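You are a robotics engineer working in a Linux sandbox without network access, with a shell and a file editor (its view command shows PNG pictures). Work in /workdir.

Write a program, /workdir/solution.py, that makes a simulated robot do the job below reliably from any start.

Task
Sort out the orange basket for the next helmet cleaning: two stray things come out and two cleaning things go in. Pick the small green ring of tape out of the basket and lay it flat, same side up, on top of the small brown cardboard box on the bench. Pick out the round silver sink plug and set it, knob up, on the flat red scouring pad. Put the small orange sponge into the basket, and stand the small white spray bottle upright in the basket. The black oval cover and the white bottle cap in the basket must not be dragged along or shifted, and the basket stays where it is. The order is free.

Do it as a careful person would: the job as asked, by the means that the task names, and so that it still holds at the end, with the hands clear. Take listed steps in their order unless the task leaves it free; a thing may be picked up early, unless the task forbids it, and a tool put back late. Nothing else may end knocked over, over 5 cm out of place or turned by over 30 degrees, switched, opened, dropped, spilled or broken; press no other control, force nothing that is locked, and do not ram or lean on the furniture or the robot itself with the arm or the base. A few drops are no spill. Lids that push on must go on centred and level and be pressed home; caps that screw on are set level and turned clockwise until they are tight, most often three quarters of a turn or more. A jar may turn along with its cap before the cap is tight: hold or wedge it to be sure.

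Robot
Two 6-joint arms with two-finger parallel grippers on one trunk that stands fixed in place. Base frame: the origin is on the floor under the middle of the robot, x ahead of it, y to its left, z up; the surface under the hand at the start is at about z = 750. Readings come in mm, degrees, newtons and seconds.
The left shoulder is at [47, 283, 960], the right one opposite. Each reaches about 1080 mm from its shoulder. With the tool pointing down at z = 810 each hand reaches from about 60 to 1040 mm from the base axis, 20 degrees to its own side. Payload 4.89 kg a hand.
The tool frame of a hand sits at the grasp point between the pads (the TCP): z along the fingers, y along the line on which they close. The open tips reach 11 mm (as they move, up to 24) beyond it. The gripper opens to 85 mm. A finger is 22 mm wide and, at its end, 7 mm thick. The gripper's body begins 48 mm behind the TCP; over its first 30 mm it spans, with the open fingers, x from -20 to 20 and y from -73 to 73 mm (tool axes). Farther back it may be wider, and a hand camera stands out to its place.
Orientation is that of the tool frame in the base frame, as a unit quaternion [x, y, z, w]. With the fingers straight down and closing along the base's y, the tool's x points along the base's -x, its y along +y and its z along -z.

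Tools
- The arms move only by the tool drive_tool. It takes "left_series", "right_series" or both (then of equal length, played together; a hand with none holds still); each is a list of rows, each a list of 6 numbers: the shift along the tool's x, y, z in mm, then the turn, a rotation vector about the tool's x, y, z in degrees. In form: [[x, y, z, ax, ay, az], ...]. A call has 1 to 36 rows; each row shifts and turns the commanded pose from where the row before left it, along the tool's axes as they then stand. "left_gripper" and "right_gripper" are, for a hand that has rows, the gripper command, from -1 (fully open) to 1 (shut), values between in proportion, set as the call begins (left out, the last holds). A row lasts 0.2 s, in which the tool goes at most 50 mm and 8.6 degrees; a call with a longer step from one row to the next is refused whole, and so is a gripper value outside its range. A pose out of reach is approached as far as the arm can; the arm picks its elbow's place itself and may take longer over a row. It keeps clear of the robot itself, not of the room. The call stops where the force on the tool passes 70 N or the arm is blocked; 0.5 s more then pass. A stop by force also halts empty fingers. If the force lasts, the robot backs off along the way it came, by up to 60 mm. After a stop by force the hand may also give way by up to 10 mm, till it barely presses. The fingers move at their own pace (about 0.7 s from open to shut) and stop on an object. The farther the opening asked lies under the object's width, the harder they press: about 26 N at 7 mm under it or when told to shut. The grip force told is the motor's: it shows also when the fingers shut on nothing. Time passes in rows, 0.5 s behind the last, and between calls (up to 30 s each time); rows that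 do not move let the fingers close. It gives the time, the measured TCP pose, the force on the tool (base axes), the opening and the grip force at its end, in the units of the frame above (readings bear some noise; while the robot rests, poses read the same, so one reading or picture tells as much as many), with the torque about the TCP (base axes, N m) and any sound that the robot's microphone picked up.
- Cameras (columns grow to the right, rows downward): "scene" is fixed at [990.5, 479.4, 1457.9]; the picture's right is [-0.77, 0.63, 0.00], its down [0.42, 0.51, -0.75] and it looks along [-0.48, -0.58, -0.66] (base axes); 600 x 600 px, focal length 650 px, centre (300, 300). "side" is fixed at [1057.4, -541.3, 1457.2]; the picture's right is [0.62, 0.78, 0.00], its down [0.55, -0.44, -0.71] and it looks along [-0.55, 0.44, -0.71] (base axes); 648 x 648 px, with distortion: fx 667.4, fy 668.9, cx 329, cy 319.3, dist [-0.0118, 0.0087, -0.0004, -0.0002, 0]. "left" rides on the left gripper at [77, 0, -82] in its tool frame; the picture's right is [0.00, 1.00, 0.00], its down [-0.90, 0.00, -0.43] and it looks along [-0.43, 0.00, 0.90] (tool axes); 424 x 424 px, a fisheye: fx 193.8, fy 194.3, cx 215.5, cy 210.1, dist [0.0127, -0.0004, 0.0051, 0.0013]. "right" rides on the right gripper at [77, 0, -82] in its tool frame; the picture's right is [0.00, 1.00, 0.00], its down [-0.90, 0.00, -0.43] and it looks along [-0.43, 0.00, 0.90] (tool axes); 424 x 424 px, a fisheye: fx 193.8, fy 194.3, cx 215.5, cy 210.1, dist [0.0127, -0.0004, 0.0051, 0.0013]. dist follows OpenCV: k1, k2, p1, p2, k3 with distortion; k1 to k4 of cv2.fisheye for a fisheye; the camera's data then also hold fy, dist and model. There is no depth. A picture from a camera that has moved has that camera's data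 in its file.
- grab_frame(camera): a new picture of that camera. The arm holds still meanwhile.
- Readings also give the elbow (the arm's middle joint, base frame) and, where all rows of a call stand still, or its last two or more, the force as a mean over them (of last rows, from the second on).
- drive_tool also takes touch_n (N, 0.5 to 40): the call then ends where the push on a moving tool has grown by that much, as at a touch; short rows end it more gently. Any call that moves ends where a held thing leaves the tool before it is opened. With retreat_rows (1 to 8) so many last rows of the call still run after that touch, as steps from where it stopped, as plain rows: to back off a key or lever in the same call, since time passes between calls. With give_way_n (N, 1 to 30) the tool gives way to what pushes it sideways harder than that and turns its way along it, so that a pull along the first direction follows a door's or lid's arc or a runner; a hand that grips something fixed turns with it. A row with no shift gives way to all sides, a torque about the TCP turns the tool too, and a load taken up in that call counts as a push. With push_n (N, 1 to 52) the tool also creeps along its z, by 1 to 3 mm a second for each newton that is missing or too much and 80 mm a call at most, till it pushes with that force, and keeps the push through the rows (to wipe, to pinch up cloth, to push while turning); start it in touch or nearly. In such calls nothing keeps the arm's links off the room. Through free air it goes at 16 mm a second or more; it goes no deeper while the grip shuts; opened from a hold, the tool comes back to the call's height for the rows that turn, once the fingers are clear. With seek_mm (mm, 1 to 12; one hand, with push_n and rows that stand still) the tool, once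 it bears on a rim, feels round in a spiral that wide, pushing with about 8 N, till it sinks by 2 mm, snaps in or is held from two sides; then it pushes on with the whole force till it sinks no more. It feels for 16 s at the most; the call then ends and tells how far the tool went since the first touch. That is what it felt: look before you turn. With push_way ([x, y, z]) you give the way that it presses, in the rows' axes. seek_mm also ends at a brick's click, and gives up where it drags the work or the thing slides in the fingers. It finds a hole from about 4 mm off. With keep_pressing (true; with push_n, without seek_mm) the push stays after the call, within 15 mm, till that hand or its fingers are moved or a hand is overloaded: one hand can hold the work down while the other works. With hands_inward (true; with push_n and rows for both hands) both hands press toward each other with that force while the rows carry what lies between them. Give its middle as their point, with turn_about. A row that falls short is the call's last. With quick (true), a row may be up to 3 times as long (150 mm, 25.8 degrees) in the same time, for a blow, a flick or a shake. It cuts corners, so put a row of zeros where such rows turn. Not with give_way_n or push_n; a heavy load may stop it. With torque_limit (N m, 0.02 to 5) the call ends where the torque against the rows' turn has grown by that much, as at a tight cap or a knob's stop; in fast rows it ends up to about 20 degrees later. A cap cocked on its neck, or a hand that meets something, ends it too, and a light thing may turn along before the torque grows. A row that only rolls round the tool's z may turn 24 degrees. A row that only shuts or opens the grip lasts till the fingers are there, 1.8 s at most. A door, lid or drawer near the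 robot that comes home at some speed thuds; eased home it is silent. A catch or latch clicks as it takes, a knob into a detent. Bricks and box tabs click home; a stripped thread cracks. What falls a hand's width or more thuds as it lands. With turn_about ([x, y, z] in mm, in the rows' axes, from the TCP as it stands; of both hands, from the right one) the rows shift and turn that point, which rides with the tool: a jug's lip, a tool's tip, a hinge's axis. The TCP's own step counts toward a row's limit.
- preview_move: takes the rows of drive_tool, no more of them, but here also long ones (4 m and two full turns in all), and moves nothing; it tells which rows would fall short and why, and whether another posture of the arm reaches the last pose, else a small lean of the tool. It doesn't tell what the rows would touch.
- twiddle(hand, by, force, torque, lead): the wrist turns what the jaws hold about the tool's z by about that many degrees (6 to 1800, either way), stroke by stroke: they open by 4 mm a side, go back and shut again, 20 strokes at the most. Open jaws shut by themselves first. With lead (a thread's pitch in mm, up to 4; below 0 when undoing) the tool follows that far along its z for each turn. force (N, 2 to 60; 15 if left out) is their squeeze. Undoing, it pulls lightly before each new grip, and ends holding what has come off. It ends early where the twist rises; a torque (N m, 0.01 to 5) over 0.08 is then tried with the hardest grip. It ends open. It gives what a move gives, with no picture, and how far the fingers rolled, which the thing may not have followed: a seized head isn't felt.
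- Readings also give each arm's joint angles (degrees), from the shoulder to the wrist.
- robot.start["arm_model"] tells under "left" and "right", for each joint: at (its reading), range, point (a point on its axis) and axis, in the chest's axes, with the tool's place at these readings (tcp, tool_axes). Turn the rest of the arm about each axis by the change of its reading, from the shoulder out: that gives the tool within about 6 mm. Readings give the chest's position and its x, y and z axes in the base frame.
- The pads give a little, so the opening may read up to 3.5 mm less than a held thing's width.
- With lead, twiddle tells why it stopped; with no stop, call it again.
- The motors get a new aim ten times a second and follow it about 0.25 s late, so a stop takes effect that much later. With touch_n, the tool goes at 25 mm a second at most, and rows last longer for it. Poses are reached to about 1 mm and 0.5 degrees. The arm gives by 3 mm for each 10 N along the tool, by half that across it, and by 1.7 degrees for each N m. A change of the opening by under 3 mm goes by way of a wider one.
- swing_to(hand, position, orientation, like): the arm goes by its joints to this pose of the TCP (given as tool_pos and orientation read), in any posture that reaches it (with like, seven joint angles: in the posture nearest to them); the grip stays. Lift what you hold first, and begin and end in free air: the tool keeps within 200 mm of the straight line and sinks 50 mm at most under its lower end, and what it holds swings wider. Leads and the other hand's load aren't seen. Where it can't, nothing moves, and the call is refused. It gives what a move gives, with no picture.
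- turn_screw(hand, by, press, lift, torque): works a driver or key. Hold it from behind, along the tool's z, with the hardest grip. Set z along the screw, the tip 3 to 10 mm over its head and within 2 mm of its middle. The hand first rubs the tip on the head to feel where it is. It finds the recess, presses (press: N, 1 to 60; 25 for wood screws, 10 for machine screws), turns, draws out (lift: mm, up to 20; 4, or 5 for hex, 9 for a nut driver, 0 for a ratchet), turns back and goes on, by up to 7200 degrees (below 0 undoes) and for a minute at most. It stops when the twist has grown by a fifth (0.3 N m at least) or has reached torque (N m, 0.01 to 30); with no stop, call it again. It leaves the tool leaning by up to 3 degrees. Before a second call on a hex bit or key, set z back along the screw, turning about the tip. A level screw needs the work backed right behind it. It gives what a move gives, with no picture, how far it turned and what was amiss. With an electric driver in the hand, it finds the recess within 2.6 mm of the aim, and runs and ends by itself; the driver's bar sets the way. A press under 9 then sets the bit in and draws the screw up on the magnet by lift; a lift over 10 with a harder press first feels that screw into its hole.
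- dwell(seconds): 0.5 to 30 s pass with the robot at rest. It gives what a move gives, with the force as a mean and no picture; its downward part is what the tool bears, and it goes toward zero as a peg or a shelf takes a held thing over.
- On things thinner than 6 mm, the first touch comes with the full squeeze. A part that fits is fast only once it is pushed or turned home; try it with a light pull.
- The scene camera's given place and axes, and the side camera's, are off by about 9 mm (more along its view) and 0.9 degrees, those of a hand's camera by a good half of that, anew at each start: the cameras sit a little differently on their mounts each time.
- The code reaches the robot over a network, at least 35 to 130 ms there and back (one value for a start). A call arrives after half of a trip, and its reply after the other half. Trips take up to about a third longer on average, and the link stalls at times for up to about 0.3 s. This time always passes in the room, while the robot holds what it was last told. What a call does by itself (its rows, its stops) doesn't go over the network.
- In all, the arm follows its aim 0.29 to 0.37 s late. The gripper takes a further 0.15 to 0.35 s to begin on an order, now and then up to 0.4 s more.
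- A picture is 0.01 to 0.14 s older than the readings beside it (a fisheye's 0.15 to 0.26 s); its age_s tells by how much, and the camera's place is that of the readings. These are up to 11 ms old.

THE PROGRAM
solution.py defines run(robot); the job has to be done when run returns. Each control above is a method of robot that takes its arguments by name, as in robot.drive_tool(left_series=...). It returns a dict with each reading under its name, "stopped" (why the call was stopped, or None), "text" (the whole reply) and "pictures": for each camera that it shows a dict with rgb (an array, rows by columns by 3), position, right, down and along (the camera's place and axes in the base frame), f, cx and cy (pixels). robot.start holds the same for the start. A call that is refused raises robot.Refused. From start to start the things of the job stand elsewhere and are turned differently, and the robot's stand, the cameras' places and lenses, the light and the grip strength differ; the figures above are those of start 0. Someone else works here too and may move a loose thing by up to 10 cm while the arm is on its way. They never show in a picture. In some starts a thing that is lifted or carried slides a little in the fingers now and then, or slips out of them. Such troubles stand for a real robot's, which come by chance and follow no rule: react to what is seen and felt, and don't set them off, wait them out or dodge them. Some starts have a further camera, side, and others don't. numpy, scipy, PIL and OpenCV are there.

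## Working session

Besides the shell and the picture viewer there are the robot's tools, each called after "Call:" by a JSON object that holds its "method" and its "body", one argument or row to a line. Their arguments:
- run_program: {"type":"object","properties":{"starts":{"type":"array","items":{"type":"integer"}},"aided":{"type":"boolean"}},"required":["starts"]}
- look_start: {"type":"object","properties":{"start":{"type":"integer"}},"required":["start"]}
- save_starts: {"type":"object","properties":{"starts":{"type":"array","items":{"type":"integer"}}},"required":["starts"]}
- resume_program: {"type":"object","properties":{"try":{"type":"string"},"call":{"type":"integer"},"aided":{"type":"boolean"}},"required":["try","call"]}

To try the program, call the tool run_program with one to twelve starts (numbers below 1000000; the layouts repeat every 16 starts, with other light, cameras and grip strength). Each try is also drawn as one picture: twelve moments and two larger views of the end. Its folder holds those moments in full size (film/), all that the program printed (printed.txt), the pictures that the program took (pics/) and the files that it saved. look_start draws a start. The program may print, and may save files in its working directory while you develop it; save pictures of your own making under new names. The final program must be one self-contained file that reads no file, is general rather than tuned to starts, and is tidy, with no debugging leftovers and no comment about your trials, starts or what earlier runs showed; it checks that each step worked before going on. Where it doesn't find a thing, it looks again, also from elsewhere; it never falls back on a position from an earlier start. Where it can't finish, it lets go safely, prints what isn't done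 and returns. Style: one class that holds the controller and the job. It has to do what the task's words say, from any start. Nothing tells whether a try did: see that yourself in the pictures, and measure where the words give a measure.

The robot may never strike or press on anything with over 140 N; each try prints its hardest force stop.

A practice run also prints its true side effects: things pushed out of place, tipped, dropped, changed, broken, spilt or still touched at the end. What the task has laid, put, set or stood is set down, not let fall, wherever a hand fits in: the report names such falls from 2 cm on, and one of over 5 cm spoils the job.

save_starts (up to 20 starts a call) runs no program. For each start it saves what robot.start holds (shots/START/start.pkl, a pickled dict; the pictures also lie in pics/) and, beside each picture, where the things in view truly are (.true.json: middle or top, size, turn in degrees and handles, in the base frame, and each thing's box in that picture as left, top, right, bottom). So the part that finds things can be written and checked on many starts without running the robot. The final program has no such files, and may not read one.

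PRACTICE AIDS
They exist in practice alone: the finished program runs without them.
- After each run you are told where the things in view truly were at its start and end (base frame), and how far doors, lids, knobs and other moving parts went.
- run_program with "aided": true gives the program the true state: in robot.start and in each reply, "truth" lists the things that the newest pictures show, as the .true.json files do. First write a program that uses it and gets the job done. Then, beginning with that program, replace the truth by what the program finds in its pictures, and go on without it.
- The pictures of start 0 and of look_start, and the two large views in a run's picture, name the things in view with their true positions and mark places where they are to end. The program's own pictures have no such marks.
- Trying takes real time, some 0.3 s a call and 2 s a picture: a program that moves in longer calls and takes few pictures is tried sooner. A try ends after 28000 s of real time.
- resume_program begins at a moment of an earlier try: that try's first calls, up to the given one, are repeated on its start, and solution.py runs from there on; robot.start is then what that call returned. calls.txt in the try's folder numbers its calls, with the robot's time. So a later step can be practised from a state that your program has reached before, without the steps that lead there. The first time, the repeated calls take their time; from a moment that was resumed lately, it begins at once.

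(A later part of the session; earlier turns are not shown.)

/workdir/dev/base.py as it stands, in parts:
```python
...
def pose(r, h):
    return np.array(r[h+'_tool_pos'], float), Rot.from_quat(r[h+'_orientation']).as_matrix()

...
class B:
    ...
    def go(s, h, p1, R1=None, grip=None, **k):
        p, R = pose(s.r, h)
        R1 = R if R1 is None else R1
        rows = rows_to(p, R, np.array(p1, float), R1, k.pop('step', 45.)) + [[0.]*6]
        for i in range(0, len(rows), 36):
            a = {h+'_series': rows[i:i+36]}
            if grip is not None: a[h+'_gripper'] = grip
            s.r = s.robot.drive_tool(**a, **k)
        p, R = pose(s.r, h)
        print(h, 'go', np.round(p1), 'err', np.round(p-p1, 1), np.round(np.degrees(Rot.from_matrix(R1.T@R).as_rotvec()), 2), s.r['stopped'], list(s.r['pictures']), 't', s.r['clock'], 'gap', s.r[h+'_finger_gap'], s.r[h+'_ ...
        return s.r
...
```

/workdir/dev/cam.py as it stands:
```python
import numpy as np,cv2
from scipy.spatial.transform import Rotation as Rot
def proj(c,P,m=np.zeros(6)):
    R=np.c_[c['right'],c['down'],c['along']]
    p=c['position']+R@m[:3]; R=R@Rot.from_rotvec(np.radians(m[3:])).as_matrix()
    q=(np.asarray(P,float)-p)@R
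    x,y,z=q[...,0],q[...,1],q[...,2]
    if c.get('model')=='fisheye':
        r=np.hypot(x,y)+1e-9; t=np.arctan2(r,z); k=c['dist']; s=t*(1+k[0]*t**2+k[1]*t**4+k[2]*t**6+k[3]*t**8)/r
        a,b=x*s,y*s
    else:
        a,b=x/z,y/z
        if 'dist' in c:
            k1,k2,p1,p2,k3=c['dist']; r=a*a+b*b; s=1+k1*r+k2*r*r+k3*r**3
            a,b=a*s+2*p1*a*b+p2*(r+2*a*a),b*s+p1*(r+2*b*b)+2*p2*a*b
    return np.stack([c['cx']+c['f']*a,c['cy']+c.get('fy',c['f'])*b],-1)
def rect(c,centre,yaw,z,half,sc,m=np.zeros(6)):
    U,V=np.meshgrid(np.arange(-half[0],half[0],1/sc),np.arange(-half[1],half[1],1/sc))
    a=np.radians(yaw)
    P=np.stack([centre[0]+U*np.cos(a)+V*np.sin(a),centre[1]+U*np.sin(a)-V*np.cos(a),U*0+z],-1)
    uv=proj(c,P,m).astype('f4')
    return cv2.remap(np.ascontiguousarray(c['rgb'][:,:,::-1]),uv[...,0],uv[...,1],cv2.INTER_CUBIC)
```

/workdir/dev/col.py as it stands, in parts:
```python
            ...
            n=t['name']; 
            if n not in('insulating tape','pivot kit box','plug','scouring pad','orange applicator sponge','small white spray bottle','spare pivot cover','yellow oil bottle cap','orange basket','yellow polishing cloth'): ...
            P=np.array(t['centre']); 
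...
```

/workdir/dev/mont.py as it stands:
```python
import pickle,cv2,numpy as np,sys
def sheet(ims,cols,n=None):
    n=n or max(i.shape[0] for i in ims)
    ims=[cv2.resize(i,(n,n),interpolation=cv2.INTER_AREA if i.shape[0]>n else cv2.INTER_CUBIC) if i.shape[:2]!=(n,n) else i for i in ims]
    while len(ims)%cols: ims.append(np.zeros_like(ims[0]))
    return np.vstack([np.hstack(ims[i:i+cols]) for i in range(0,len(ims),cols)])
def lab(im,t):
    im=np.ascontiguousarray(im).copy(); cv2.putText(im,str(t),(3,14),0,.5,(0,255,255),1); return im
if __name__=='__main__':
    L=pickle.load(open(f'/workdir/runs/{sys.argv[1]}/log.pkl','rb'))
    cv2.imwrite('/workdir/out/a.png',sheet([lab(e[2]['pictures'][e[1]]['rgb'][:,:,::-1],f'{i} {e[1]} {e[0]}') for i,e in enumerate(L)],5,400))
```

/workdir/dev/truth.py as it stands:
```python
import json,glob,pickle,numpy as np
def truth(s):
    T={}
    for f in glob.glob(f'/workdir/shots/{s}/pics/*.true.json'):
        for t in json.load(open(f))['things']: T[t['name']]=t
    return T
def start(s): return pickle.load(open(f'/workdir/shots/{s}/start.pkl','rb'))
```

View /workdir/out/a.png

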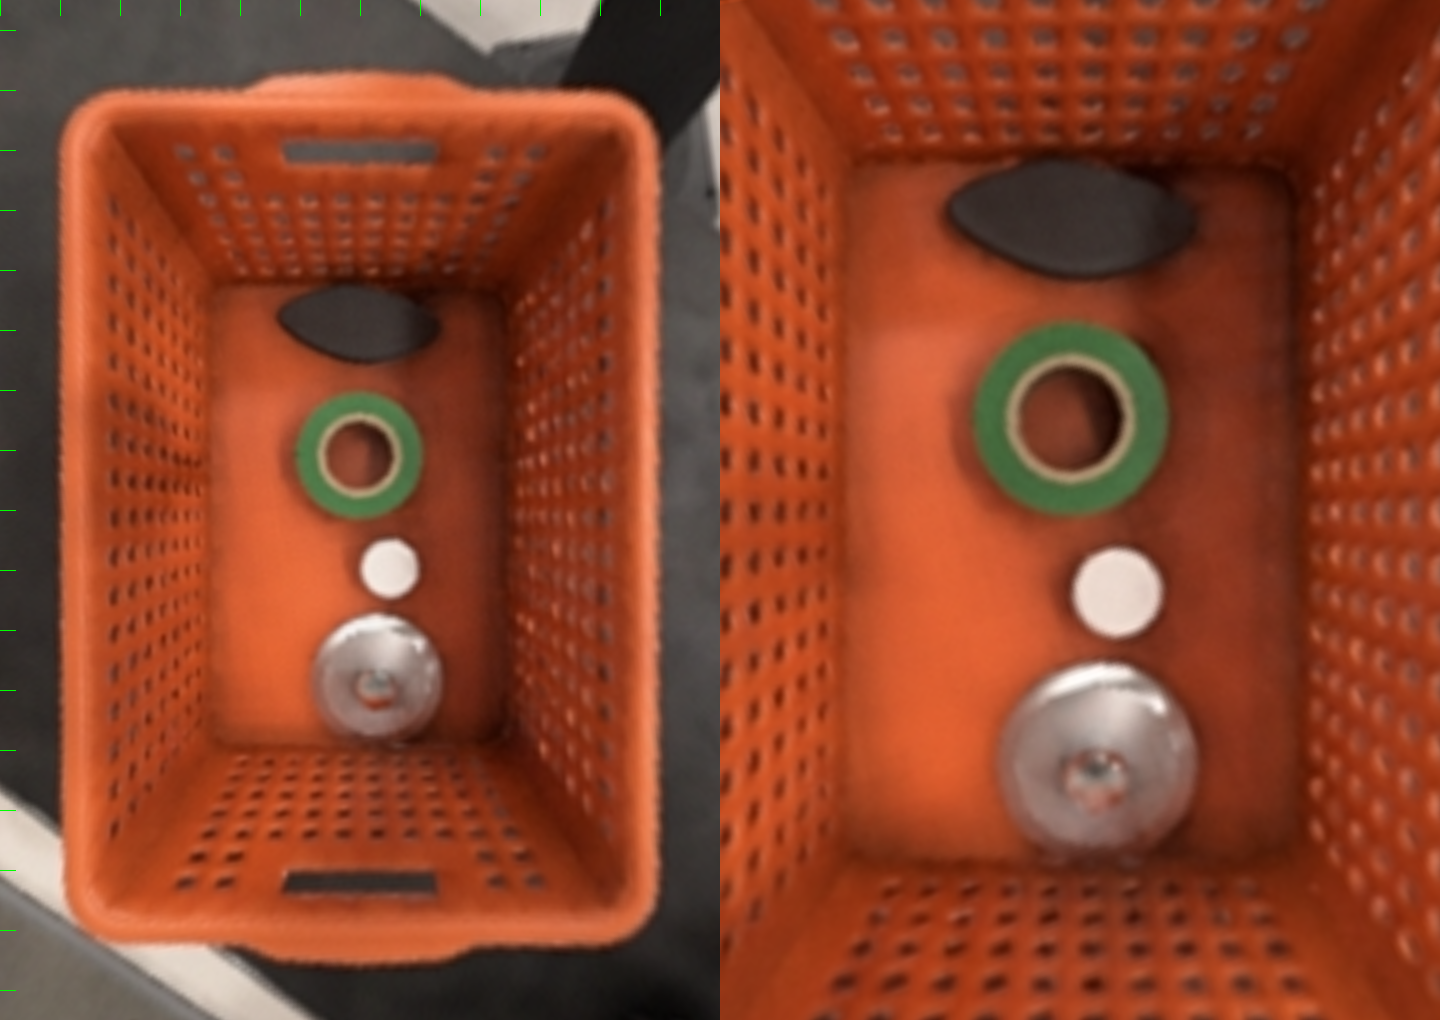

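```bash
cd /workdir/dev
python3 - <<'E'
import pickle,cv2
from cam import *
from truth import *
for s in (8,2):
  L=pickle.load(open(f'/workdir/runs/003_start{s}/log.pkl','rb'))
  for i,e in enumerate(L):
    if e[1]!='right': continue
    c=e[2]['pictures'][e[1]]; rgb=cv2.GaussianBlur(c['rgb'],(0,0),2); o=[]
    for P in ([680,-200,750],[450,-300,750],truth(s)['yellow oil bottle cap']['centre']):
        u,v=proj(c,P).round().astype(int)
        o.append(rgb[v,u].tolist() if 0<=u<424 and 0<=v<424 else None)
    print(s,i,o,rgb[385:400,200:230].mean((0,1)).round())
ims=[]
def side(c,P0,half,h,sc):
    d=np.array(P0)-c['position']; u=np.array([d[1],-d[0],0]); u/=np.linalg.norm(u)
    U,Z=np.meshgrid(np.arange(-half,half,1/sc),np.arange(h,-20,-1/sc))
    uv=proj(c,np.array([P0[0],P0[1],750])+U[...,None]*u+Z[...,None]*np.array([0,0,1.])).astype('f4')
    im=cv2.remap(np.ascontiguousarray(c['rgb'][:,:,::-1]),uv[...,0],uv[...,1],cv2.INTER_CUBIC)
    for z in range(0,h,10): cv2.line(im,(0,int((h-z)*sc)),(20,int((h-z)*sc)),(0,255,0),1); cv2.putText(im,str(z),(22,int((h-z)*sc)+4),0,.4,(0,255,0))
    print('elev',np.degrees(np.arctan2(-d[2]-100,np.hypot(*d[:2]))))
    return im
for s,cam in ((9,'scene'),(5,'scene'),(7,'right'),(13,'left'),(4,'left')):
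    ims.append(side(start(s)['pictures'][cam],truth(s)['small white spray bottle']['centre'],35,170,4))
cv2.imwrite('../out/a.png',np.hstack(ims))
E
```

```text
8 1 [[47, 44, 40], [69, 66, 63], [205, 181, 170]] [25. 23. 21.]
8 4 [[71, 66, 63], [82, 79, 74], [255, 246, 236]] [40. 35. 34.]
8 5 [[71, 67, 63], [8, 7, 7], [253, 232, 219]] [33. 29. 27.]
8 6 [[61, 57, 53], [76, 73, 69], [236, 223, 215]] [27. 21. 19.]
8 7 [[64, 60, 56], None, [234, 215, 204]] [27. 21. 19.]
8 8 [[66, 63, 60], None, [173, 90, 60]] [24. 20. 18.]
8 9 [[95, 89, 86], None, None] [26. 23. 21.]
8 10 [[73, 69, 65], [75, 72, 69], [227, 212, 203]] [32. 29. 27.]
8 11 [[60, 57, 53], [70, 67, 64], None] [25. 23. 21.]
2 1 [[60, 58, 54], [84, 82, 78], [156, 92, 70]] [21. 20. 18.]
2 4 [[49, 48, 44], [59, 56, 53], [217, 200, 189]] [23. 20. 19.]
2 5 [[53, 50, 47], [69, 66, 63], [203, 184, 173]] [14. 12. 11.]
2 6 [None, [0, 0, 0], [213, 192, 180]] [16. 13. 11.]
2 7 [[17, 17, 16], None, [210, 193, 182]] [15. 12. 10.]
2 8 [[60, 57, 54], [81, 78, 74], [225, 125, 87]] [19. 18. 16.]
2 9 [[58, 55, 51], [91, 87, 84], [137, 75, 51]] [16. 14. 13.]
2 10 [[52, 50, 46], [64, 61, 58], [133, 74, 53]] [17. 16. 15.]
2 11 [[63, 60, 57], [78, 75, 72], None] [16. 15. 14.]
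elev 47.01634735524681
elev 50.23582808629975
elev 17.525488369803575
elev 29.26794605505049
elev 30.151340124488005
```

View /workdir/out/a.png

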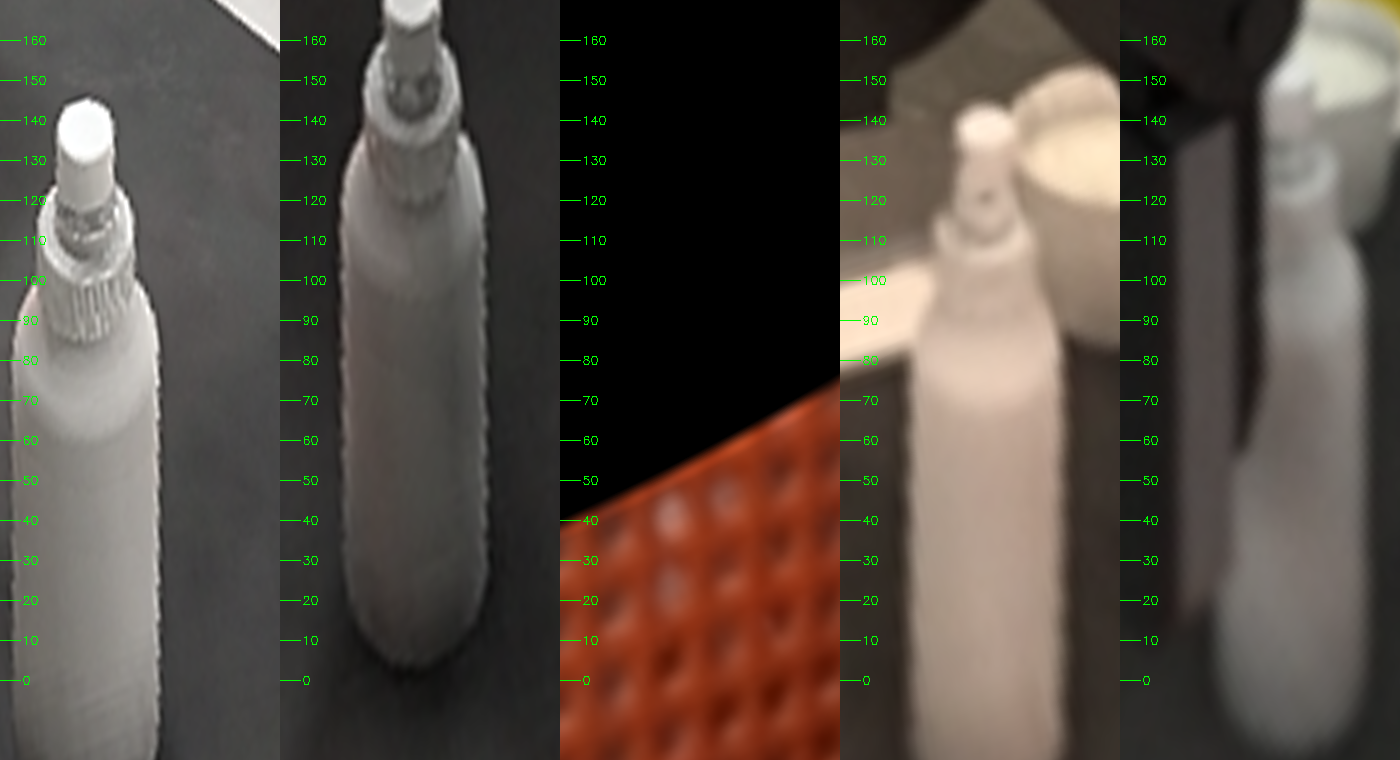

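```bash
cd /workdir/dev; cat > p_head.py <<'E'
"""Sort out the orange basket: tape onto the box, plug onto the pad, sponge and bottle in.

Lengths are in mm and angles in degrees, in the robot's base frame unless a name says otherwise.
"""
from types import SimpleNamespace as Record

import cv2
import numpy as np
from scipy.optimize import least_squares
from scipy.spatial.transform import Rotation

BENCH_Z = 750.0
BENCH_AREA = ((300.0, 960.0), (-660.0, 660.0))
UP = np.array([0.0, 0.0, 1.0])

# A thing is a stack of rounded blocks: half length, half width, corner radius, bottom, top.
SHAPES = {
    "basket": [(142, 100, 20, 122, 128), (149, 34, 12, 124, 127)],
    "tape": [(31, 31, 31, 0, 19)],
    "plug": [(34, 34, 34, 0, 5), (9, 9, 9, 5, 27)],
    "cap": [(14, 14, 14, 0, 18)],
    "cover": [(40, 19.5, 19.5, 0, 9)],
    "box": [(42.5, 30, 1, 0, 40)],
    "pad": [(75, 50, 3, 0, 9)],
    "sponge": [(24.5, 18.5, 7, 2, 23)],
    "bottle": [(18.5, 18.5, 18.5, 2, 100), (12, 12, 12, 100, 128), (7, 7, 7, 128, 152)],
}
BASKET_FLOOR = (117, 75, 4)      # inner half length, half width, height
BASKET_MOUTH = (130, 88, 130)
TAPE_HOLE_RADIUS = 19
HELMET_RADIUS = 130

# Hue range in degrees and saturation range of the coloured things.
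COLOURS = {
    "basket": ((6, 31), (0.42, 1.2)),
    "sponge": ((18, 34), (0.62, 1.2)),
    "pad": ((-14, 7), (0.42, 1.2)),
    "box": ((27, 46), (0.22, 0.62)),
    "tape": ((75, 170), (0.18, 1.2)),
}
CAMERA_IN_TOOL = np.array([77.0, 0.0, -82.0])


class BasketSorter:
    """The controller of both arms and the job that they do."""

E
cat > p_geom.py <<'E'
    # ------------------------------------------------------------------ geometry

    @staticmethod
    def _turn(axis, degrees):
        return Rotation.from_rotvec(np.radians(degrees) * np.asarray(axis, float)).as_matrix()

    @staticmethod
    def _ramp(value, zero, one):
        return np.clip((value - zero) / (one - zero), 0.0, 1.0)

    @classmethod
    def _thing(cls, name, pos, yaw=0.0):
        return Record(name=name, pos=np.array(pos, float), rot=cls._turn(UP, yaw))

    @staticmethod
    def _heading(rot):
        return np.degrees(np.arctan2(rot[1, 0], rot[0, 0]))

    @staticmethod
    def _outside(points, half_length, half_width, radius):
        """Signed distance in the plane from a rounded rectangle about the origin."""
        x = np.abs(points[..., 0]) - half_length + radius
        y = np.abs(points[..., 1]) - half_width + radius
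        return np.hypot(np.maximum(x, 0), np.maximum(y, 0)) + np.minimum(np.maximum(x, y), 0) - radius

    @staticmethod
    def _corners(block):
        """Points on the lower and upper rim of a rounded block."""
        half_length, half_width, radius, bottom, top = block
        angle = np.radians(np.arange(5, 360, 10))
        x = radius * np.cos(angle) + np.sign(np.cos(angle)) * (half_length - radius)
        y = radius * np.sin(angle) + np.sign(np.sin(angle)) * (half_width - radius)
        return np.vstack([np.c_[x, y, np.full_like(x, z)] for z in (bottom, top)])

    @staticmethod
    def _polyline(corners, spacing):
        """Evenly spaced points along a chain of corners."""
        corners = np.asarray(corners, float)
        along = np.r_[0, np.cumsum(np.linalg.norm(np.diff(corners, axis=0), axis=1))]
        stops = np.linspace(0, along[-1], int(along[-1] / spacing) + 2)
        return np.column_stack([np.interp(stops, along, column) for column in corners.T])

    @staticmethod
    def _tip(gap):
        """How far the finger tips reach beyond the TCP at this opening."""
        return np.sqrt(57.0 ** 2 - (gap / 2 - 5.8) ** 2) - 32.7

    @classmethod
    def _finger_parts(cls, gap):
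        """Convex parts of the fingers and the palm, as corner points in the tool frame."""
        tip, pad = cls._tip(gap), gap / 2
        profiles = [
            (11, [(pad, tip), (pad + 7, tip), (pad + 14, tip - 7), (pad + 14, tip - 37), (pad, tip - 37)]),
            (20, [(pad, tip - 37), (pad + 27, tip - 43), (63 + 0.11 * gap, -58 - 0.15 * gap),
                  (63 + 0.06 * gap, -68 - 0.27 * gap), (0, -95), (0, -48)]),
        ]
        return [np.array([[(x, side * y, z) for y, z in profile] for x in (-half, half)])
                for half, profile in profiles for side in (-1, 1)]

    def _support(self, name, xy):
        """Height of whatever a thing of this name would rest on at these places."""
        height = np.full(np.shape(xy)[:-1], BENCH_Z)
        if name in ("basket", "pad", "box"):
            return height
        for base in ("pad", "box", "basket"):
            if base in self.things:
                block = SHAPES[base][0]
                top = BASKET_FLOOR[2] if base == "basket" else block[4]
                inside = self._outside(self._local(base, xy), *block[:3]) < 0
                height = np.where(inside, BENCH_Z + top, height)
        return height

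    def _local(self, name, points):
        """Places in the plane, seen from a known thing's own axes."""
        thing = self.things[name]
        return (np.asarray(points)[..., :2] - thing.pos[:2]) @ thing.rot[:2, :2]

E
cat > p_see.py <<'E'
    # ------------------------------------------------------------------ pictures

    def _develop(self, hand, picture, tool, gap):
        """Prepare a hand camera's picture: colour balance, brightness and the usable area."""
        rgb = picture["rgb"].astype(np.float32) / 255
        view = Record(hand=hand, picture=picture, tints={},
                      axes=np.column_stack([picture[k] for k in ("right", "down", "along")]))
        rows, columns = np.indices(rgb.shape[:2])
        usable = (np.hypot(columns - picture["cx"], rows - picture["cy"]) < 1.07 * picture["f"])
        own = np.zeros(rgb.shape[:2], np.uint8)
        for part in self._finger_parts(gap):
            edges = np.vstack([self._polyline(np.vstack([face, face[:1]]), 10) for face in part])
            pixels = self._project(view, tool.pos + edges @ tool.rot.T)
            cv2.fillConvexPoly(own, cv2.convexHull(pixels.round().astype(np.int32)), 1)
        usable &= cv2.dilate(own, np.ones((5, 5), np.uint8)) == 0
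        view.usable = usable.astype(np.float32)
        if hand not in self.grey:
            high, low = rgb.max(axis=2), rgb.min(axis=2)
            greys = rgb[usable & (high > 0.1) & (high < 0.92) & (high - low < 0.28 * high)]
            level = greys.mean(axis=1, keepdims=True)
            self.grey[hand] = np.median(greys / level, axis=0) * np.percentile(level, 35)
        view.rgb = cv2.GaussianBlur(rgb / self.grey[hand], (0, 0), 0.7).astype(np.float32)
        return view

    def _tint(self, view, name):
        """For each pixel, how well its colour suits the named thing (0 to 1)."""
        if name not in view.tints:
            hue, saturation, value = cv2.split(cv2.cvtColor(view.rgb, cv2.COLOR_RGB2HSV))
            hue = (hue + 60) % 360 - 60
            ramp = self._ramp
            if name in COLOURS:
                (hue0, hue1), (low, high) = COLOURS[name]
                tint = (ramp(hue, hue0 - 2, hue0 + 2) * ramp(hue, hue1 + 2, hue1 - 2) * ramp(value, 0.3, 0.6)
                        * ramp(saturation, low - 0.06, low + 0.06) * ramp(saturation, high + 0.06, high - 0.06))
            elif name == "cover":
                tint = ramp(saturation, 0.55, 0.35) * ramp(value, 1.8, 1.3)
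            elif name == "cap":
                tint = ramp(saturation, 0.4, 0.25) * ramp(value, 1.4, 2.4)
            elif name == "plug":
                tint = ramp(saturation, 0.58, 0.38) * ramp(value, 0.9, 1.6)
            else:
                tint = ramp(saturation, 0.55, 0.35) * ramp(np.log(value + 1e-3), -0.1, 0.9)
            view.tints[name] = tint.astype(np.float32)
        return view.tints[name]

    def _camera(self, view):
        """Place and axes of a view's camera, corrected for how it sits on its mount."""
        error = self.mount[view.hand]
        return view.picture["position"] + view.axes @ error[:3], view.axes @ self._turn(error[3:], 1.0)

    def _project(self, view, points):
        picture = view.picture
        place, axes = self._camera(view)
        ray = (points - place) @ axes
        off_axis = np.hypot(ray[..., 0], ray[..., 1]) + 1e-9
        angle = np.arctan2(off_axis, ray[..., 2])
        bend = np.polyval([*picture["dist"][::-1], 1.0], np.minimum(angle, 1.3) ** 2)
        scale = (angle * bend / off_axis)[..., None] * [picture["f"], picture["fy"]]
        return ray[..., :2] * scale + [picture["cx"], picture["cy"]]

    @staticmethod
    def _sample(image, pixels):
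        """Image values at a two-dimensional array of pixel places."""
        return cv2.remap(image, pixels.astype(np.float32), None, cv2.INTER_LINEAR)

    def _behind_basket(self, view, points):
        """Which points a wall of the basket hides from this view."""
        if "basket" not in self.things:
            return np.zeros(points.shape[:-1], bool)
        place = self._camera(view)[0]
        rim = SHAPES["basket"][0][:3]
        share = np.clip((BENCH_Z + BASKET_MOUTH[2] - points[..., 2:]) / (place[2] - points[..., 2:]), 0, 1)
        start = self._local("basket", points)
        end = self._local("basket", points + share * (place - points))
        through_wall = self._outside(end, *BASKET_MOUTH[:2], 10) > 0
        past_rim = np.min([self._outside(start + part * (end - start), *rim) for part in (0.33, 0.66, 1)], axis=0) < 0
        return np.where(self._outside(start, *BASKET_MOUTH[:2], 10) < 0, through_wall, past_rim) & (share[..., 0] > 0)

    # ------------------------------------------------------------------ finding things

    def _candidates(self, name, views, area, count):
        """The likeliest poses of a thing: its cross-sections matched against the rectified views."""
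        cell = 6.0 if name == "basket" else 3.0
        margin = SHAPES[name][0][0] + 15
        xs, ys = (np.arange(low - margin, high + margin, cell) for low, high in area)
        grid = np.stack(np.meshgrid(xs, ys, indexing="ij"), axis=-1)
        floor = self._support(name, grid)
        first = SHAPES[name][0]
        sections = [(block, block[4]) for block in SHAPES[name][:1]]
        if name == "bottle":
            sections = [(first, 35), (first, 90), (SHAPES[name][1], 120), (SHAPES[name][2], 148)]
        yaws = [0] if first[0] == first[1] else range(0, 180, 12)
        span = np.arange(-int(margin / cell) - 6, int(margin / cell) + 7) * cell
        stencil = np.stack(np.meshgrid(span, span, indexing="ij"), axis=-1)
        scores = np.zeros((len(yaws), *floor.shape), np.float32)
        for block, height in sections:
            points = np.dstack([grid, floor + height])
            seen, tint = np.zeros((2, *floor.shape), np.float32)
            for view in views:
                pixels = self._project(view, points)
                weight = self._sample(view.usable, pixels)
                if name != "basket":
                    weight[self._behind_basket(view, points)] = 0
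                weight *= (400 / np.linalg.norm(points - view.picture["position"], axis=-1)) ** 2
                seen += weight
                tint += weight * self._sample(self._tint(view, name), pixels)
            known = (seen > 0.02).astype(np.float32)
            tint = known * tint / np.maximum(seen, 0.02)
            for score, yaw in zip(scores, yaws):
                distance = self._outside(stencil @ self._turn(UP, yaw)[:2, :2], *block[:3])
                depth = {"basket": 14, "tape": first[0] - TAPE_HOLE_RADIUS}.get(name, np.inf)
                for sign, band in ((1, (distance < 0) & (distance > -depth)), (-1, (distance > 2) & (distance < 14))):
                    kernel = (band / band.sum()).astype(np.float32)
                    cover = np.maximum(cv2.filter2D(known, -1, kernel), 0.5)
                    score += sign * cv2.filter2D(tint, -1, kernel) / cover / len(sections)
        best = scores.max(axis=0)
        for axis, (low, high) in enumerate(area):
            best[(grid[..., axis] < low) | (grid[..., axis] > high)] = 0
        found = []
        while len(found) < count and best.max() > 0.12:
            at = np.unravel_index(best.argmax(), best.shape)
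            found.append(self._thing(name, [*grid[at], floor[at]], yaws[scores[(slice(None), *at)].argmax()]))
            best[np.linalg.norm(grid - grid[at], axis=-1) < 30] = 0
        return found

    def _outline(self, thing, view):
        """Points on a thing's silhouette (in its own axes) and the outward normals in the picture."""
        eye = (self._camera(view)[0] - thing.pos) @ thing.rot
        blocks = [self._corners(block) for block in SHAPES[thing.name]]
        ahead = np.vstack(blocks).mean(axis=0) - eye
        facing = Rotation.align_vectors([ahead], [UP])[0].as_matrix()

        def flatten(points):
            ray = (points - eye) @ facing
            return (1000 * ray[:, :2] / ray[:, 2:]).astype(np.float32)

        loops = [block[cv2.convexHull(flatten(block), returnPoints=False)[:, 0]] for block in blocks]
        spacing = max(2.5, SHAPES[thing.name][0][0] / 18)
        points, normals = [], []
        for loop in loops:
            line = self._polyline(np.vstack([loop, loop[:1]]), spacing)[:-1]
            pixels = self._project(view, thing.pos + line @ thing.rot.T)
            normal = (np.roll(pixels, -1, axis=0) - np.roll(pixels, 1, axis=0)) @ [[0, -1], [1, 0]]
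            normal *= np.sign(np.sum(normal * (pixels - pixels.mean(axis=0))))
            free = np.ones(len(line), bool)
            for other in loops:
                if other is not loop:
                    polygon = flatten(other)
                    free &= [cv2.pointPolygonTest(polygon, tuple(map(float, p)), False) < 0 for p in flatten(line)]
            points.append(line[free])
            normals.append(normal[free] / (np.linalg.norm(normal[free], axis=1, keepdims=True) + 1e-9))
        return np.vstack(points), np.vstack(normals)

    def _edges(self, thing, view, reach):
        """Match the silhouette to edges of the thing's colour within so many pixels."""
        points, normals = self._outline(thing, view)
        world = thing.pos + points @ thing.rot.T
        offsets = np.arange(-reach - 2, reach + 2.1, 0.25)
        lines = self._project(view, world)[:, None] + offsets[:, None] * normals[:, None]
        visible = self._sample(view.usable, lines)[:, np.abs(offsets) <= 3].min(axis=1) > 0.99
        if thing.name != "basket":
            visible &= ~self._behind_basket(view, world)
        tint, rgb = self._sample(self._tint(view, thing.name), lines), self._sample(view.rgb, lines)
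        offsets = offsets[8:-8]
        step = tint[:, :-16] - tint[:, 16:]
        slope = np.linalg.norm(rgb[:, 4:-12] - rgb[:, 12:-4], axis=2)
        rough = (step * np.exp(-0.3 * (offsets / reach) ** 2)).argmax(axis=1)
        slope *= np.abs(offsets - offsets[rough, None]) <= 1.5
        weight = np.maximum(slope - 0.75 * slope.max(axis=1, keepdims=True), 0) + 1e-9
        shift = weight @ offsets / weight.sum(axis=1)
        good = visible & (step[np.arange(len(step)), rough] > 0.2)
        pixels = self._project(view, world) + shift[:, None] * normals
        return Record(thing=thing, view=view, points=points[good], normals=normals[good], pixels=pixels[good],
                      close=np.sum(np.abs(shift[good]) < 1.6), visible=visible.sum(), total=len(points))

    def _fit(self, things, views, mount_of=None, reaches=(7, 4, 2.5)):
        """Slide and turn things on their supports until their silhouettes lie on the edges.

        With mount_of, the way that hand's camera sits on its mount is solved for as well.
        """
        for reach in reaches:
            matches = [self._edges(thing, view, reach) for thing in things for view in views]
            before = [(thing.pos, thing.rot) for thing in things]

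            def misfit(change):
                for thing, (pos, rot), (x, y, yaw) in zip(things, before, change[6:].reshape(-1, 3)):
                    thing.pos, thing.rot = pos + [x, y, 0], self._turn(UP, yaw) @ rot
                if mount_of:
                    self.mount[mount_of] = change[:6].copy()
                errors = [np.sum((self._project(m.view, m.thing.pos + m.points @ m.thing.rot.T) - m.pixels)
                                 * m.normals, axis=1) for m in matches]
                return np.concatenate([*errors, change[:6] * [0.1, 0.1, 0.1, 1, 1, 1], 0.05 * change[6:]])

            start = np.r_[self.mount[mount_of] if mount_of else np.zeros(6), np.zeros(3 * len(things))]
            misfit(least_squares(misfit, start, loss="cauchy", f_scale=reach / 4, max_nfev=15).x)

    def _agreement(self, thing, views):
        """Share of the visible silhouette that lies on an edge; little counts for less."""
        matches = [self._edges(thing, view, 2.5) for view in views]
        visible = sum(match.visible for match in matches)
        return sum(match.close for match in matches) / max(visible, 0.5 * matches[0].total)

    def _detect(self, name, views, near=None, radius=130):
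        """Find a thing in these views, near a place or anywhere on the bench; None if it is not there."""
        area = BENCH_AREA if near is None else [(c - radius, c + radius) for c in near[:2]]
        best, best_agreement = None, 0.5
        for thing in self._candidates(name, views, area, 4):
            self._fit([thing], views)
            agreement = self._agreement(thing, views)
            if agreement > best_agreement:
                best, best_agreement = thing, agreement
            if agreement > 0.85:
                break
        return best

E
cat > tp.py <<'E'
import pickle,sys,time,importlib
from truth import *
from base import pose
src=''.join(open(f).read() for f in ('p_head.py','p_geom.py','p_see.py'))
exec(src)
NM={'tape':'insulating tape','plug':'plug','cap':'yellow oil bottle cap','cover':'spare pivot cover','box':'pivot kit box','pad':'scouring pad','sponge':'orange applicator sponge','bottle':'small white spray bottle','basket':'orange basket'}
def new():
    S=BasketSorter(); S.things={}; S.grey={}; S.mount={'left':np.zeros(6),'right':np.zeros(6)}; return S
def dev(S,e):
    p,R=pose(e[3],e[1]); return S._develop(e[1],e[2]['pictures'][e[1]],Record(pos=p,rot=R),e[3][e[1]+'_finger_gap'])
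def draw(S,v,things):
    im=cv2.resize(v.picture['rgb'][:,:,::-1],None,fx=2,fy=2,interpolation=cv2.INTER_CUBIC)
    im[cv2.resize(v.usable,None,fx=2,fy=2)<.5]+=np.array([60,0,0],'u1')
    for t in things:
        pts,_=S._outline(t,v); m=S._edges(t,v,2.5)
        for u in S._project(v,t.pos+pts@t.rot.T): cv2.circle(im,tuple(((u+.25)*2).round().astype(int)),1,(255,255,0),-1)
        for u in m.pixels: im[int(round((u[1]+.25)*2)),int(round((u[0]+.25)*2))]=(0,0,255)
    return im
if __name__=='__main__':
  for s in (1,2,8,12):
    L=pickle.load(open(f'/workdir/runs/003_start{s}/log.pkl','rb')); T=truth(s); S=new()
    V=[dev(S,e) if e[1] in('left','right') else None for e in L]
    def rep(n,t,vs): 
        return f'{n}:None' if t is None else f"{n}:{np.round(t.pos[:2]-T[NM[n]]['centre'][:2],1)} {S._agreement(t,vs):.2f}"
    t0=time.time()
    S.things['basket']=S._detect('basket',V[:2]); print(s,rep('basket',S.things['basket'],V[:2]))
    for h,idx in (('right',[4,5,6]),('left',[12,13,14])):
        vs=[V[i] for i in idx]
        for n in ('tape','cap'):
            S.things[n]=S._detect(n,vs[1:2],S.things['basket'].pos)
        S._fit([S.things[n] for n in ('basket','tape','cap')],vs,h,(12,7,4,2.5,2.5))
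        print(h,np.round(S.mount[h],2),*[rep(n,S.things[n],vs) for n in ('basket','tape','cap')])
        print('   ',*[rep(n,S._detect(n,[V[idx[2]+1]],S.things['basket'].pos),[V[idx[2]+1]]) for n in ('tape','cap','plug','cover')])
    print(time.time()-t0); t0=time.time()
    for n,idx in (('box',[8,9]),('pad',[10,11]),('bottle',[16,17]),('sponge',[18,19])):
        t=S._detect(n,V[:2]); o=[rep(n,t,V[:2])]
        if t is not None:
            S.things[n]=t
            for i in idx: o.append(rep(n,S._detect(n,[V[i]],t.pos),[V[i]]))
        print('   ',*o)
    print(time.time()-t0)
    if s==8:
        from mont import sheet
        cv2.imwrite('../out/a.png',sheet([draw(S,V[i],S.things.values()) for i in (5,17)],2))
E
python3 tp.py
```

```text
1 basket:NoneTraceback (most recent call last):
  File "/workdir/dev/tp.py", line 30, in <module>
    S.things[n]=S._detect(n,vs[1:2],S.things['basket'].pos)
                                    ^^^^^^^^^^^^^^^^^^^^^^
AttributeError: 'NoneType' object has no attribute 'pos'
```

View /workdir/out/a.png

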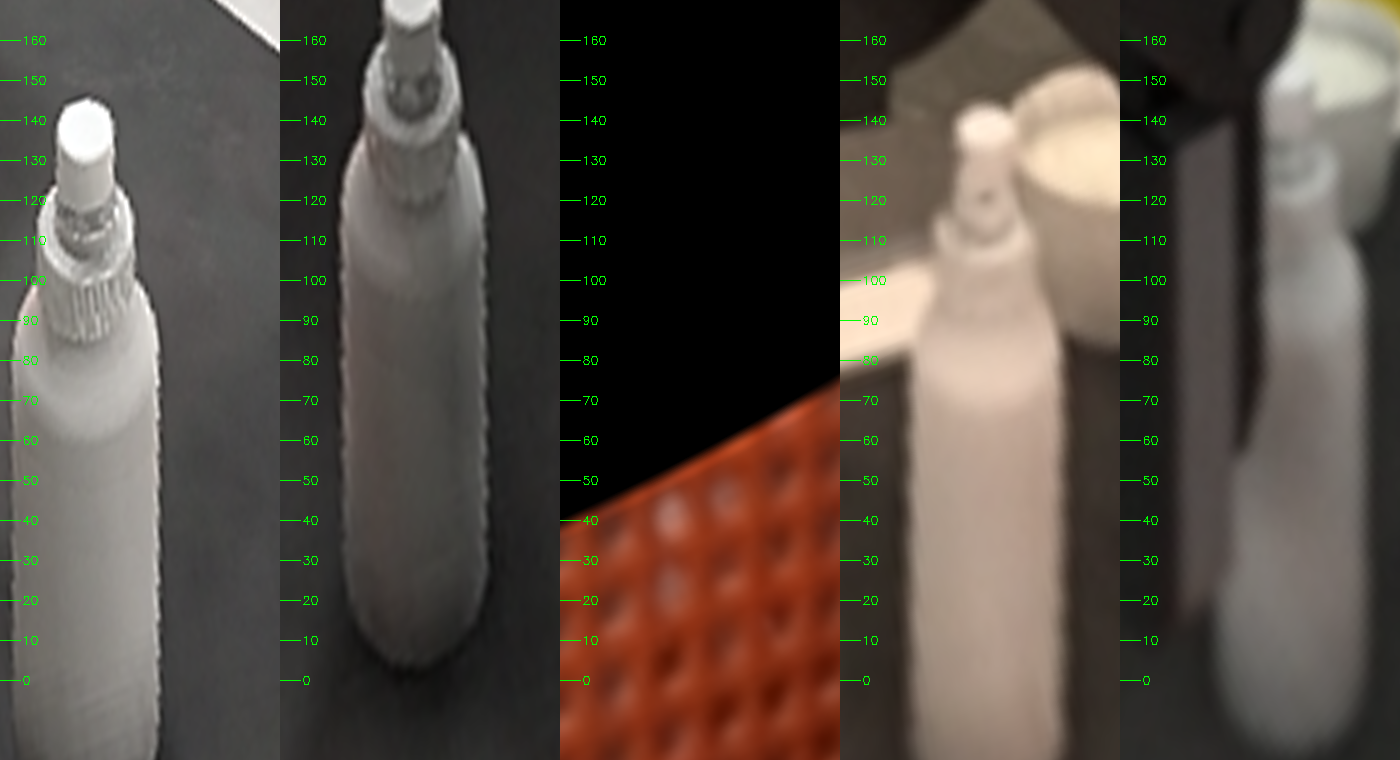

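```bash
cd /workdir/dev; python3 - <<'E'
import re
s=open('p_head.py').read()
s=s.replace('''# A thing is a stack of rounded blocks: half length, half width, corner radius, bottom, top.''','''# A thing is a stack of rounded blocks: half length, half width, corner radius, bottom, top
# and, where the block narrows downward, by how much.''')
s=s.replace('[(142, 100, 20, 122, 128), (149, 34, 12, 124, 127)]','[(142, 100, 20, 122, 128), (149, 34, 12, 124, 127), (133, 91, 8, 0, 122, 14)]')
open('p_head.py','w').write(s)
s=open('p_geom.py').read()
s=s.replace('''        half_length, half_width, radius, bottom, top = block
''','''        half_length, half_width, radius, bottom, top, taper = (*block, 0)[:6]
''').replace('''        return np.vstack([np.c_[x, y, np.full_like(x, z)] for z in (bottom, top)])''','''        return np.vstack([np.c_[x - inset * np.sign(x), y - inset * np.sign(y), np.full_like(x, z)]
                          for z, inset in ((bottom, taper), (top, 0))])''')
open('p_geom.py','w').write(s)
s=open('tp.py').read()
s=s.replace("S._detect('basket',V[:2])","S._candidates('basket',V[:2],BENCH_AREA,1)[0]")
open('tp.py','w').write(s)
E
python3 tp.py
```

```text
1 basket:[  6. -20.] 0.22
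right [-0.75 -3.38  6.69 -0.28  0.63  0.05] basket:[-0.1  0.3] 0.99 tape:[0.  0.7] 1.00 cap:[-0.5 -0.1] 1.00
    tape:[-0.1  0.5] 1.00 cap:[-0.7 -0.2] 1.00 plug:[107.2  44.9] 1.00 cover:[-1.3 -0.3] 0.62
left [ 4.81  0.01 -6.3  -0.46 -0.2  -0.19] basket:[-0.6  0.7] 0.99 tape:[-0.4  1. ] 1.00 cap:[-1.1  0.4] 1.00
    tape:[-0.5  1. ] 1.00 cap:[-1.1  0.3] 1.00 plug:[107.   45.2] 1.00 cover:[-0.7 -0. ] 0.64
3.6575756072998047
    box:[-1.9 -0.1] 1.00 box:[-0.5  0.3] 1.00 box:[-0.7  0.2] 1.00
    pad:[-0.3 -1.1] 0.98 pad:[-0.9  0.4] 1.00 pad:[-0.7 -0.1] 0.98
    bottle:[-2.4  0.3] 0.80 bottle:[-1.1  0.3] 0.83 bottle:[-1.7 -0.1] 0.83
    sponge:[-1.7 -0.3] 0.99 sponge:[-1.4  1.2] 1.00 sponge:[0.  0.1] 1.00
5.647028684616089
2 basket:[6. 6.] 0.46
right [ 2.23 -1.09 -3.59 -0.04  0.61 -0.01] basket:[0.5 0.3] 0.95 tape:[0.3 0.3] 1.00 cap:[0.2 0.1] 1.00
    tape:[0.6 0.2] 1.00 cap:[ 0.6 -0.1] 1.00 plug:[117.2   9.2] 1.00 cover:[ 0.5 -0.3] 0.62
left [ 0.14 -1.77  3.08 -0.27 -0.06 -0.02] basket:[0.4 0.9] 0.95 tape:[0.1 0.8] 1.00 cap:[0.1 0.9] 1.00
    tape:[-0.2  0.8] 1.00 cap:[-0.2  0.9] 1.00 plug:[116.4   9.8] 1.00 cover:[ 0.4 -1.6] 0.61
2.9231228828430176
    box:[-0.5  2.4] 1.00 box:[-0.1  0.1] 1.00 box:[ 0.2 -0.1] 1.00
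    pad:[-0.4 -1. ] 0.98 pad:[-0.1 -0. ] 1.00 pad:[-0.2 -0.2] 0.97
    bottle:[0.3 1.1] 1.00 bottle:[-0.3  0.7] 1.00 bottle:[-1.5  0.1] 0.98
    sponge:[1.2 1.7] 0.93 sponge:[-0.2  1. ] 1.00 sponge:[0.1 0.6] 0.96
4.505035161972046
8 basket:[-2. -1.] 0.76
right [ 3.35 -0.47 -0.86 -0.28 -0.05 -0.13] basket:[ 0.1 -0.2] 0.99 tape:[ 0.5 -0.1] 1.00 cap:[-0.1  0.6] 1.00
    tape:[0.6 0. ] 1.00 cap:[-0.1  0.6] 1.00 plug:[-87.6 -76.1] 1.00 cover:[ 2.9 -4.4] 0.60
left [-4.58  5.03  6.99 -0.14  0.4   0.02] basket:[-0.1 -0.9] 0.98 tape:[ 0.3 -0.7] 1.00 cap:[-0.4 -0.1] 1.00
    tape:[ 0.3 -1. ] 1.00 cap:[-0.4 -0.4] 1.00 plug:[-88.5 -76.9] 1.00 cover:[ 2.5 -1.9] 0.57
2.9658825397491455
    box:[1.5 1.6] 1.00 box:[ 0.1 -0.2] 1.00 box:[ 0.3 -0.1] 1.00
    pad:[-0.1 -0.5] 1.00 pad:[ 0.  -0.1] 1.00 pad:[0.3 0.7] 0.97
    bottle:[-1.3 -0.5] 0.91 bottle:[ 0.5 -0.9] 0.91 bottle:[-0.6  0.1] 1.00
    sponge:[ 0.9 -0.8] 1.00 sponge:[ 0.2 -0.7] 1.00 sponge:[-0.9  0.5] 0.99
4.371759653091431
12 basket:[-1. -2.] 0.62
right [ 0.55 -1.47  5.87 -0.01  0.3   0.28] basket:[-0.6  0.1] 0.99 tape:[-0.3  0.1] 1.00 cap:[-0.8  0.7] 1.00
    tape:[-0.2 -0.3] 1.00 cap:[-0.8  0.2] 1.00 plug:[-88.6 -77.6] 1.00 cover:[ 0.8 -2.1] 0.60
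left [-2.76  1.61  1.46  0.01 -0.26 -0.07] basket:[-1.1  0.5] 0.99 tape:[-1.1  0.8] 1.00 cap:[-1.2  1. ] 1.00
    tape:[-1.   0.7] 1.00 cap:[-1.1  0.9] 1.00 plug:[-89.5 -76.1] 0.88 cover:[-0.8  2.1] 0.61
2.7645561695098877
    box:[-0.5  0. ] 0.95 box:[-0.5  0.2] 1.00 box:[-0.4 -0.1] 1.00
    pad:[-0.5  0.3] 1.00 pad:[-0.7  0.3] 1.00 pad:[-0.3 -0.2] 1.00
    bottle:[-1.6  0.7] 0.93 bottle:[-1.   0.7] 1.00 bottle:[-2.4 -1. ] 1.00
    sponge:[-4.   1.7] 0.95 sponge:[-1.3  0.7] 1.00 sponge:[ 0.5 -0.9] 0.86
4.2349772453308105
```

```bash
cd /workdir/dev
python3 - <<'E'
s=open('p_see.py').read()
s=s.replace('''tint = ramp(saturation, 0.58, 0.38) * ramp(value, 0.9, 1.6)''','''tint = ramp(saturation, 0.58, 0.38) * ramp(value, 0.9, 1.6) * (1 - self._tint(view, "tape"))''')
open('p_see.py','w').write(s)
s=open('p_head.py').read()
s=s.replace('[(40, 19.5, 19.5, 0, 9)]','[(29, 20, 20, 0, 8), (41, 11, 11, 0, 8)]')
open('p_head.py','w').write(s)
E
cat > th.py <<'E'
from tp import *
from mont import sheet
def hel(S,views,R=130,zc=878):
    xs,ys=np.arange(450,1000,8.),np.arange(-100,700,8.)
    grid=np.stack(np.meshgrid(xs,ys,indexing='ij'),-1).reshape(-1,2)
    C=np.c_[grid,np.full(len(grid),zc)]
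    ang=np.radians(np.arange(0,360,7.5))
    tot=np.zeros(len(C));cnt=np.zeros(len(C))
    for v in views:
        eye=S._camera(v)[0]; d=eye-C; D=np.linalg.norm(d,axis=1,keepdims=True); d=d/D
        u=np.cross(d,[0.01,0.02,1]); u/=np.linalg.norm(u,axis=1,keepdims=True); w=np.cross(d,u)
        rad=u[:,None]*np.cos(ang)[:,None]+w[:,None]*np.sin(ang)[:,None]
        k=np.minimum(R/D,0.95)[:,None]
        nrm=k*d[:,None]+np.sqrt(1-k*k)*rad
        lv=np.log(v.rgb.max(2)+0.05)
        pin=[S._project(v,C[:,None]+nrm*(R+o)) for o in (-22,-10,10,22)]
        val=[S._sample(lv,p) for p in pin]; ok=S._sample(v.usable,pin[0])*S._sample(v.usable,pin[3])*(nrm[...,2]>-0.3)
        P=C[:,None]+nrm*R
        ok=ok*~S._behind_basket(v,P)
        con=np.clip((val[2]+val[3]-val[0]-val[1])/2,-0.4,0.4)
        dark=val[0]+val[1]<0.3
        tot+=(ok*np.where(dark,con,np.minimum(con,0))).sum(1);cnt+=ok.sum(1)
    sc=tot/(cnt+20)
    return sc.reshape(len(xs),len(ys)),C[sc.argmax()]
if __name__=='__main__':
  ims=[]
  for s,tr in ((1,(888,328)),(2,(788,378)),(8,(838,378)),(12,(788,378))):
    L=pickle.load(open(f'/workdir/runs/003_start{s}/log.pkl','rb')); T=truth(s); S=new()
    V=[dev(S,e) if e[1] in('left','right') else None for e in L]
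    S.things['basket']=S._candidates('basket',V[:2],BENCH_AREA,1)[0]
    for idx in ([0],[0,1,12,13,14],[0,16,17],[0,1,4,5,6,12,13,14,16,17]):
        sc,c=hel(S,[V[i] for i in idx]); print(s,idx,c[:2]-tr,sc.max().round(2))
        ims.append(cv2.applyColorMap(np.clip(sc*800+50,0,255).astype('u1'),cv2.COLORMAP_JET))
  cv2.imwrite('../out/a.png',sheet(ims,4,200))
E
python3 th.py; python3 tp.py | grep -o "plug:[^c]*"
```

```text
1 [0] [-6. 20.] 0.18
1 [0, 1, 12, 13, 14] [-54. -28.] 0.11
1 [0, 16, 17] [-14.  20.] 0.2
1 [0, 1, 4, 5, 6, 12, 13, 14, 16, 17] [ -30. -100.] 0.15
2 [0] [-2. 34.] 0.17
2 [0, 1, 12, 13, 14] [-34. -38.] 0.14
2 [0, 16, 17] [ 6. 18.] 0.19
2 [0, 1, 4, 5, 6, 12, 13, 14, 16, 17] [-34. -46.] 0.17
8 [0] [-4. 18.] 0.17
8 [0, 1, 12, 13, 14] [84.  2.] 0.12
8 [0, 16, 17] [-12.  18.] 0.22
8 [0, 1, 4, 5, 6, 12, 13, 14, 16, 17] [-12.  18.] 0.14
12 [0] [-10.  18.] 0.16
12 [0, 1, 12, 13, 14] [-10.  18.] 0.14
12 [0, 16, 17] [-10.  18.] 0.22
12 [0, 1, 4, 5, 6, 12, 13, 14, 16, 17] [-10.  18.] 0.21
plug:[0.4 1.1] 0.71 
plug:[107.1  45.3] 0.98 
plug:[2.7 1.7] 0.67 
plug:[116.4   9.8] 0.99 
plug:[-87.6 -76. ] 0.98 
plug:[-88.4 -76.8] 1.00 
plug:[-88.5 -77.5] 0.98 
plug:None 
```

```bash
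cd /workdir/dev; cat > t1.py <<'E'
from tp import *
from mont import sheet
ims=[]
for s in (1,8,12):
    L=pickle.load(open(f'/workdir/runs/003_start{s}/log.pkl','rb')); T=truth(s); S=new()
    V=[dev(S,e) if e[1] in('left','right') else None for e in L]
    v=V[15]; u=S._project(v,np.array(T['yellow oil bottle cap']['centre'])).astype(int)
    cr=lambda im:im[u[1]-80:u[1]+80,u[0]-80:u[0]+80]
    hsv=cv2.cvtColor(v.rgb,cv2.COLOR_RGB2HSV)
    g=lambda a:cv2.cvtColor(np.clip(cr(a)*255,0,255).astype('u1'),cv2.COLOR_GRAY2BGR)
    ims+=[cr(v.picture['rgb'][:,:,::-1]),g(hsv[...,1]),g(v.rgb[...,2]/3),g(S._tint(v,'plug'))]
    print(S.grey)
cv2.imwrite('../out/a.png',sheet(ims,4,300))
E
python3 t1.py
```

```text
{'left': array([0.21031834, 0.20485322, 0.19262634], dtype=float32), 'right': array([0.22312924, 0.21630177, 0.2035461 ], dtype=float32)}
{'left': array([0.24312189, 0.22799736, 0.21918389], dtype=float32), 'right': array([0.23099303, 0.2165091 , 0.20370816], dtype=float32)}
{'left': array([0.2130719 , 0.21477647, 0.2117402 ], dtype=float32), 'right': array([0.19026369, 0.19441752, 0.19165777], dtype=float32)}
```

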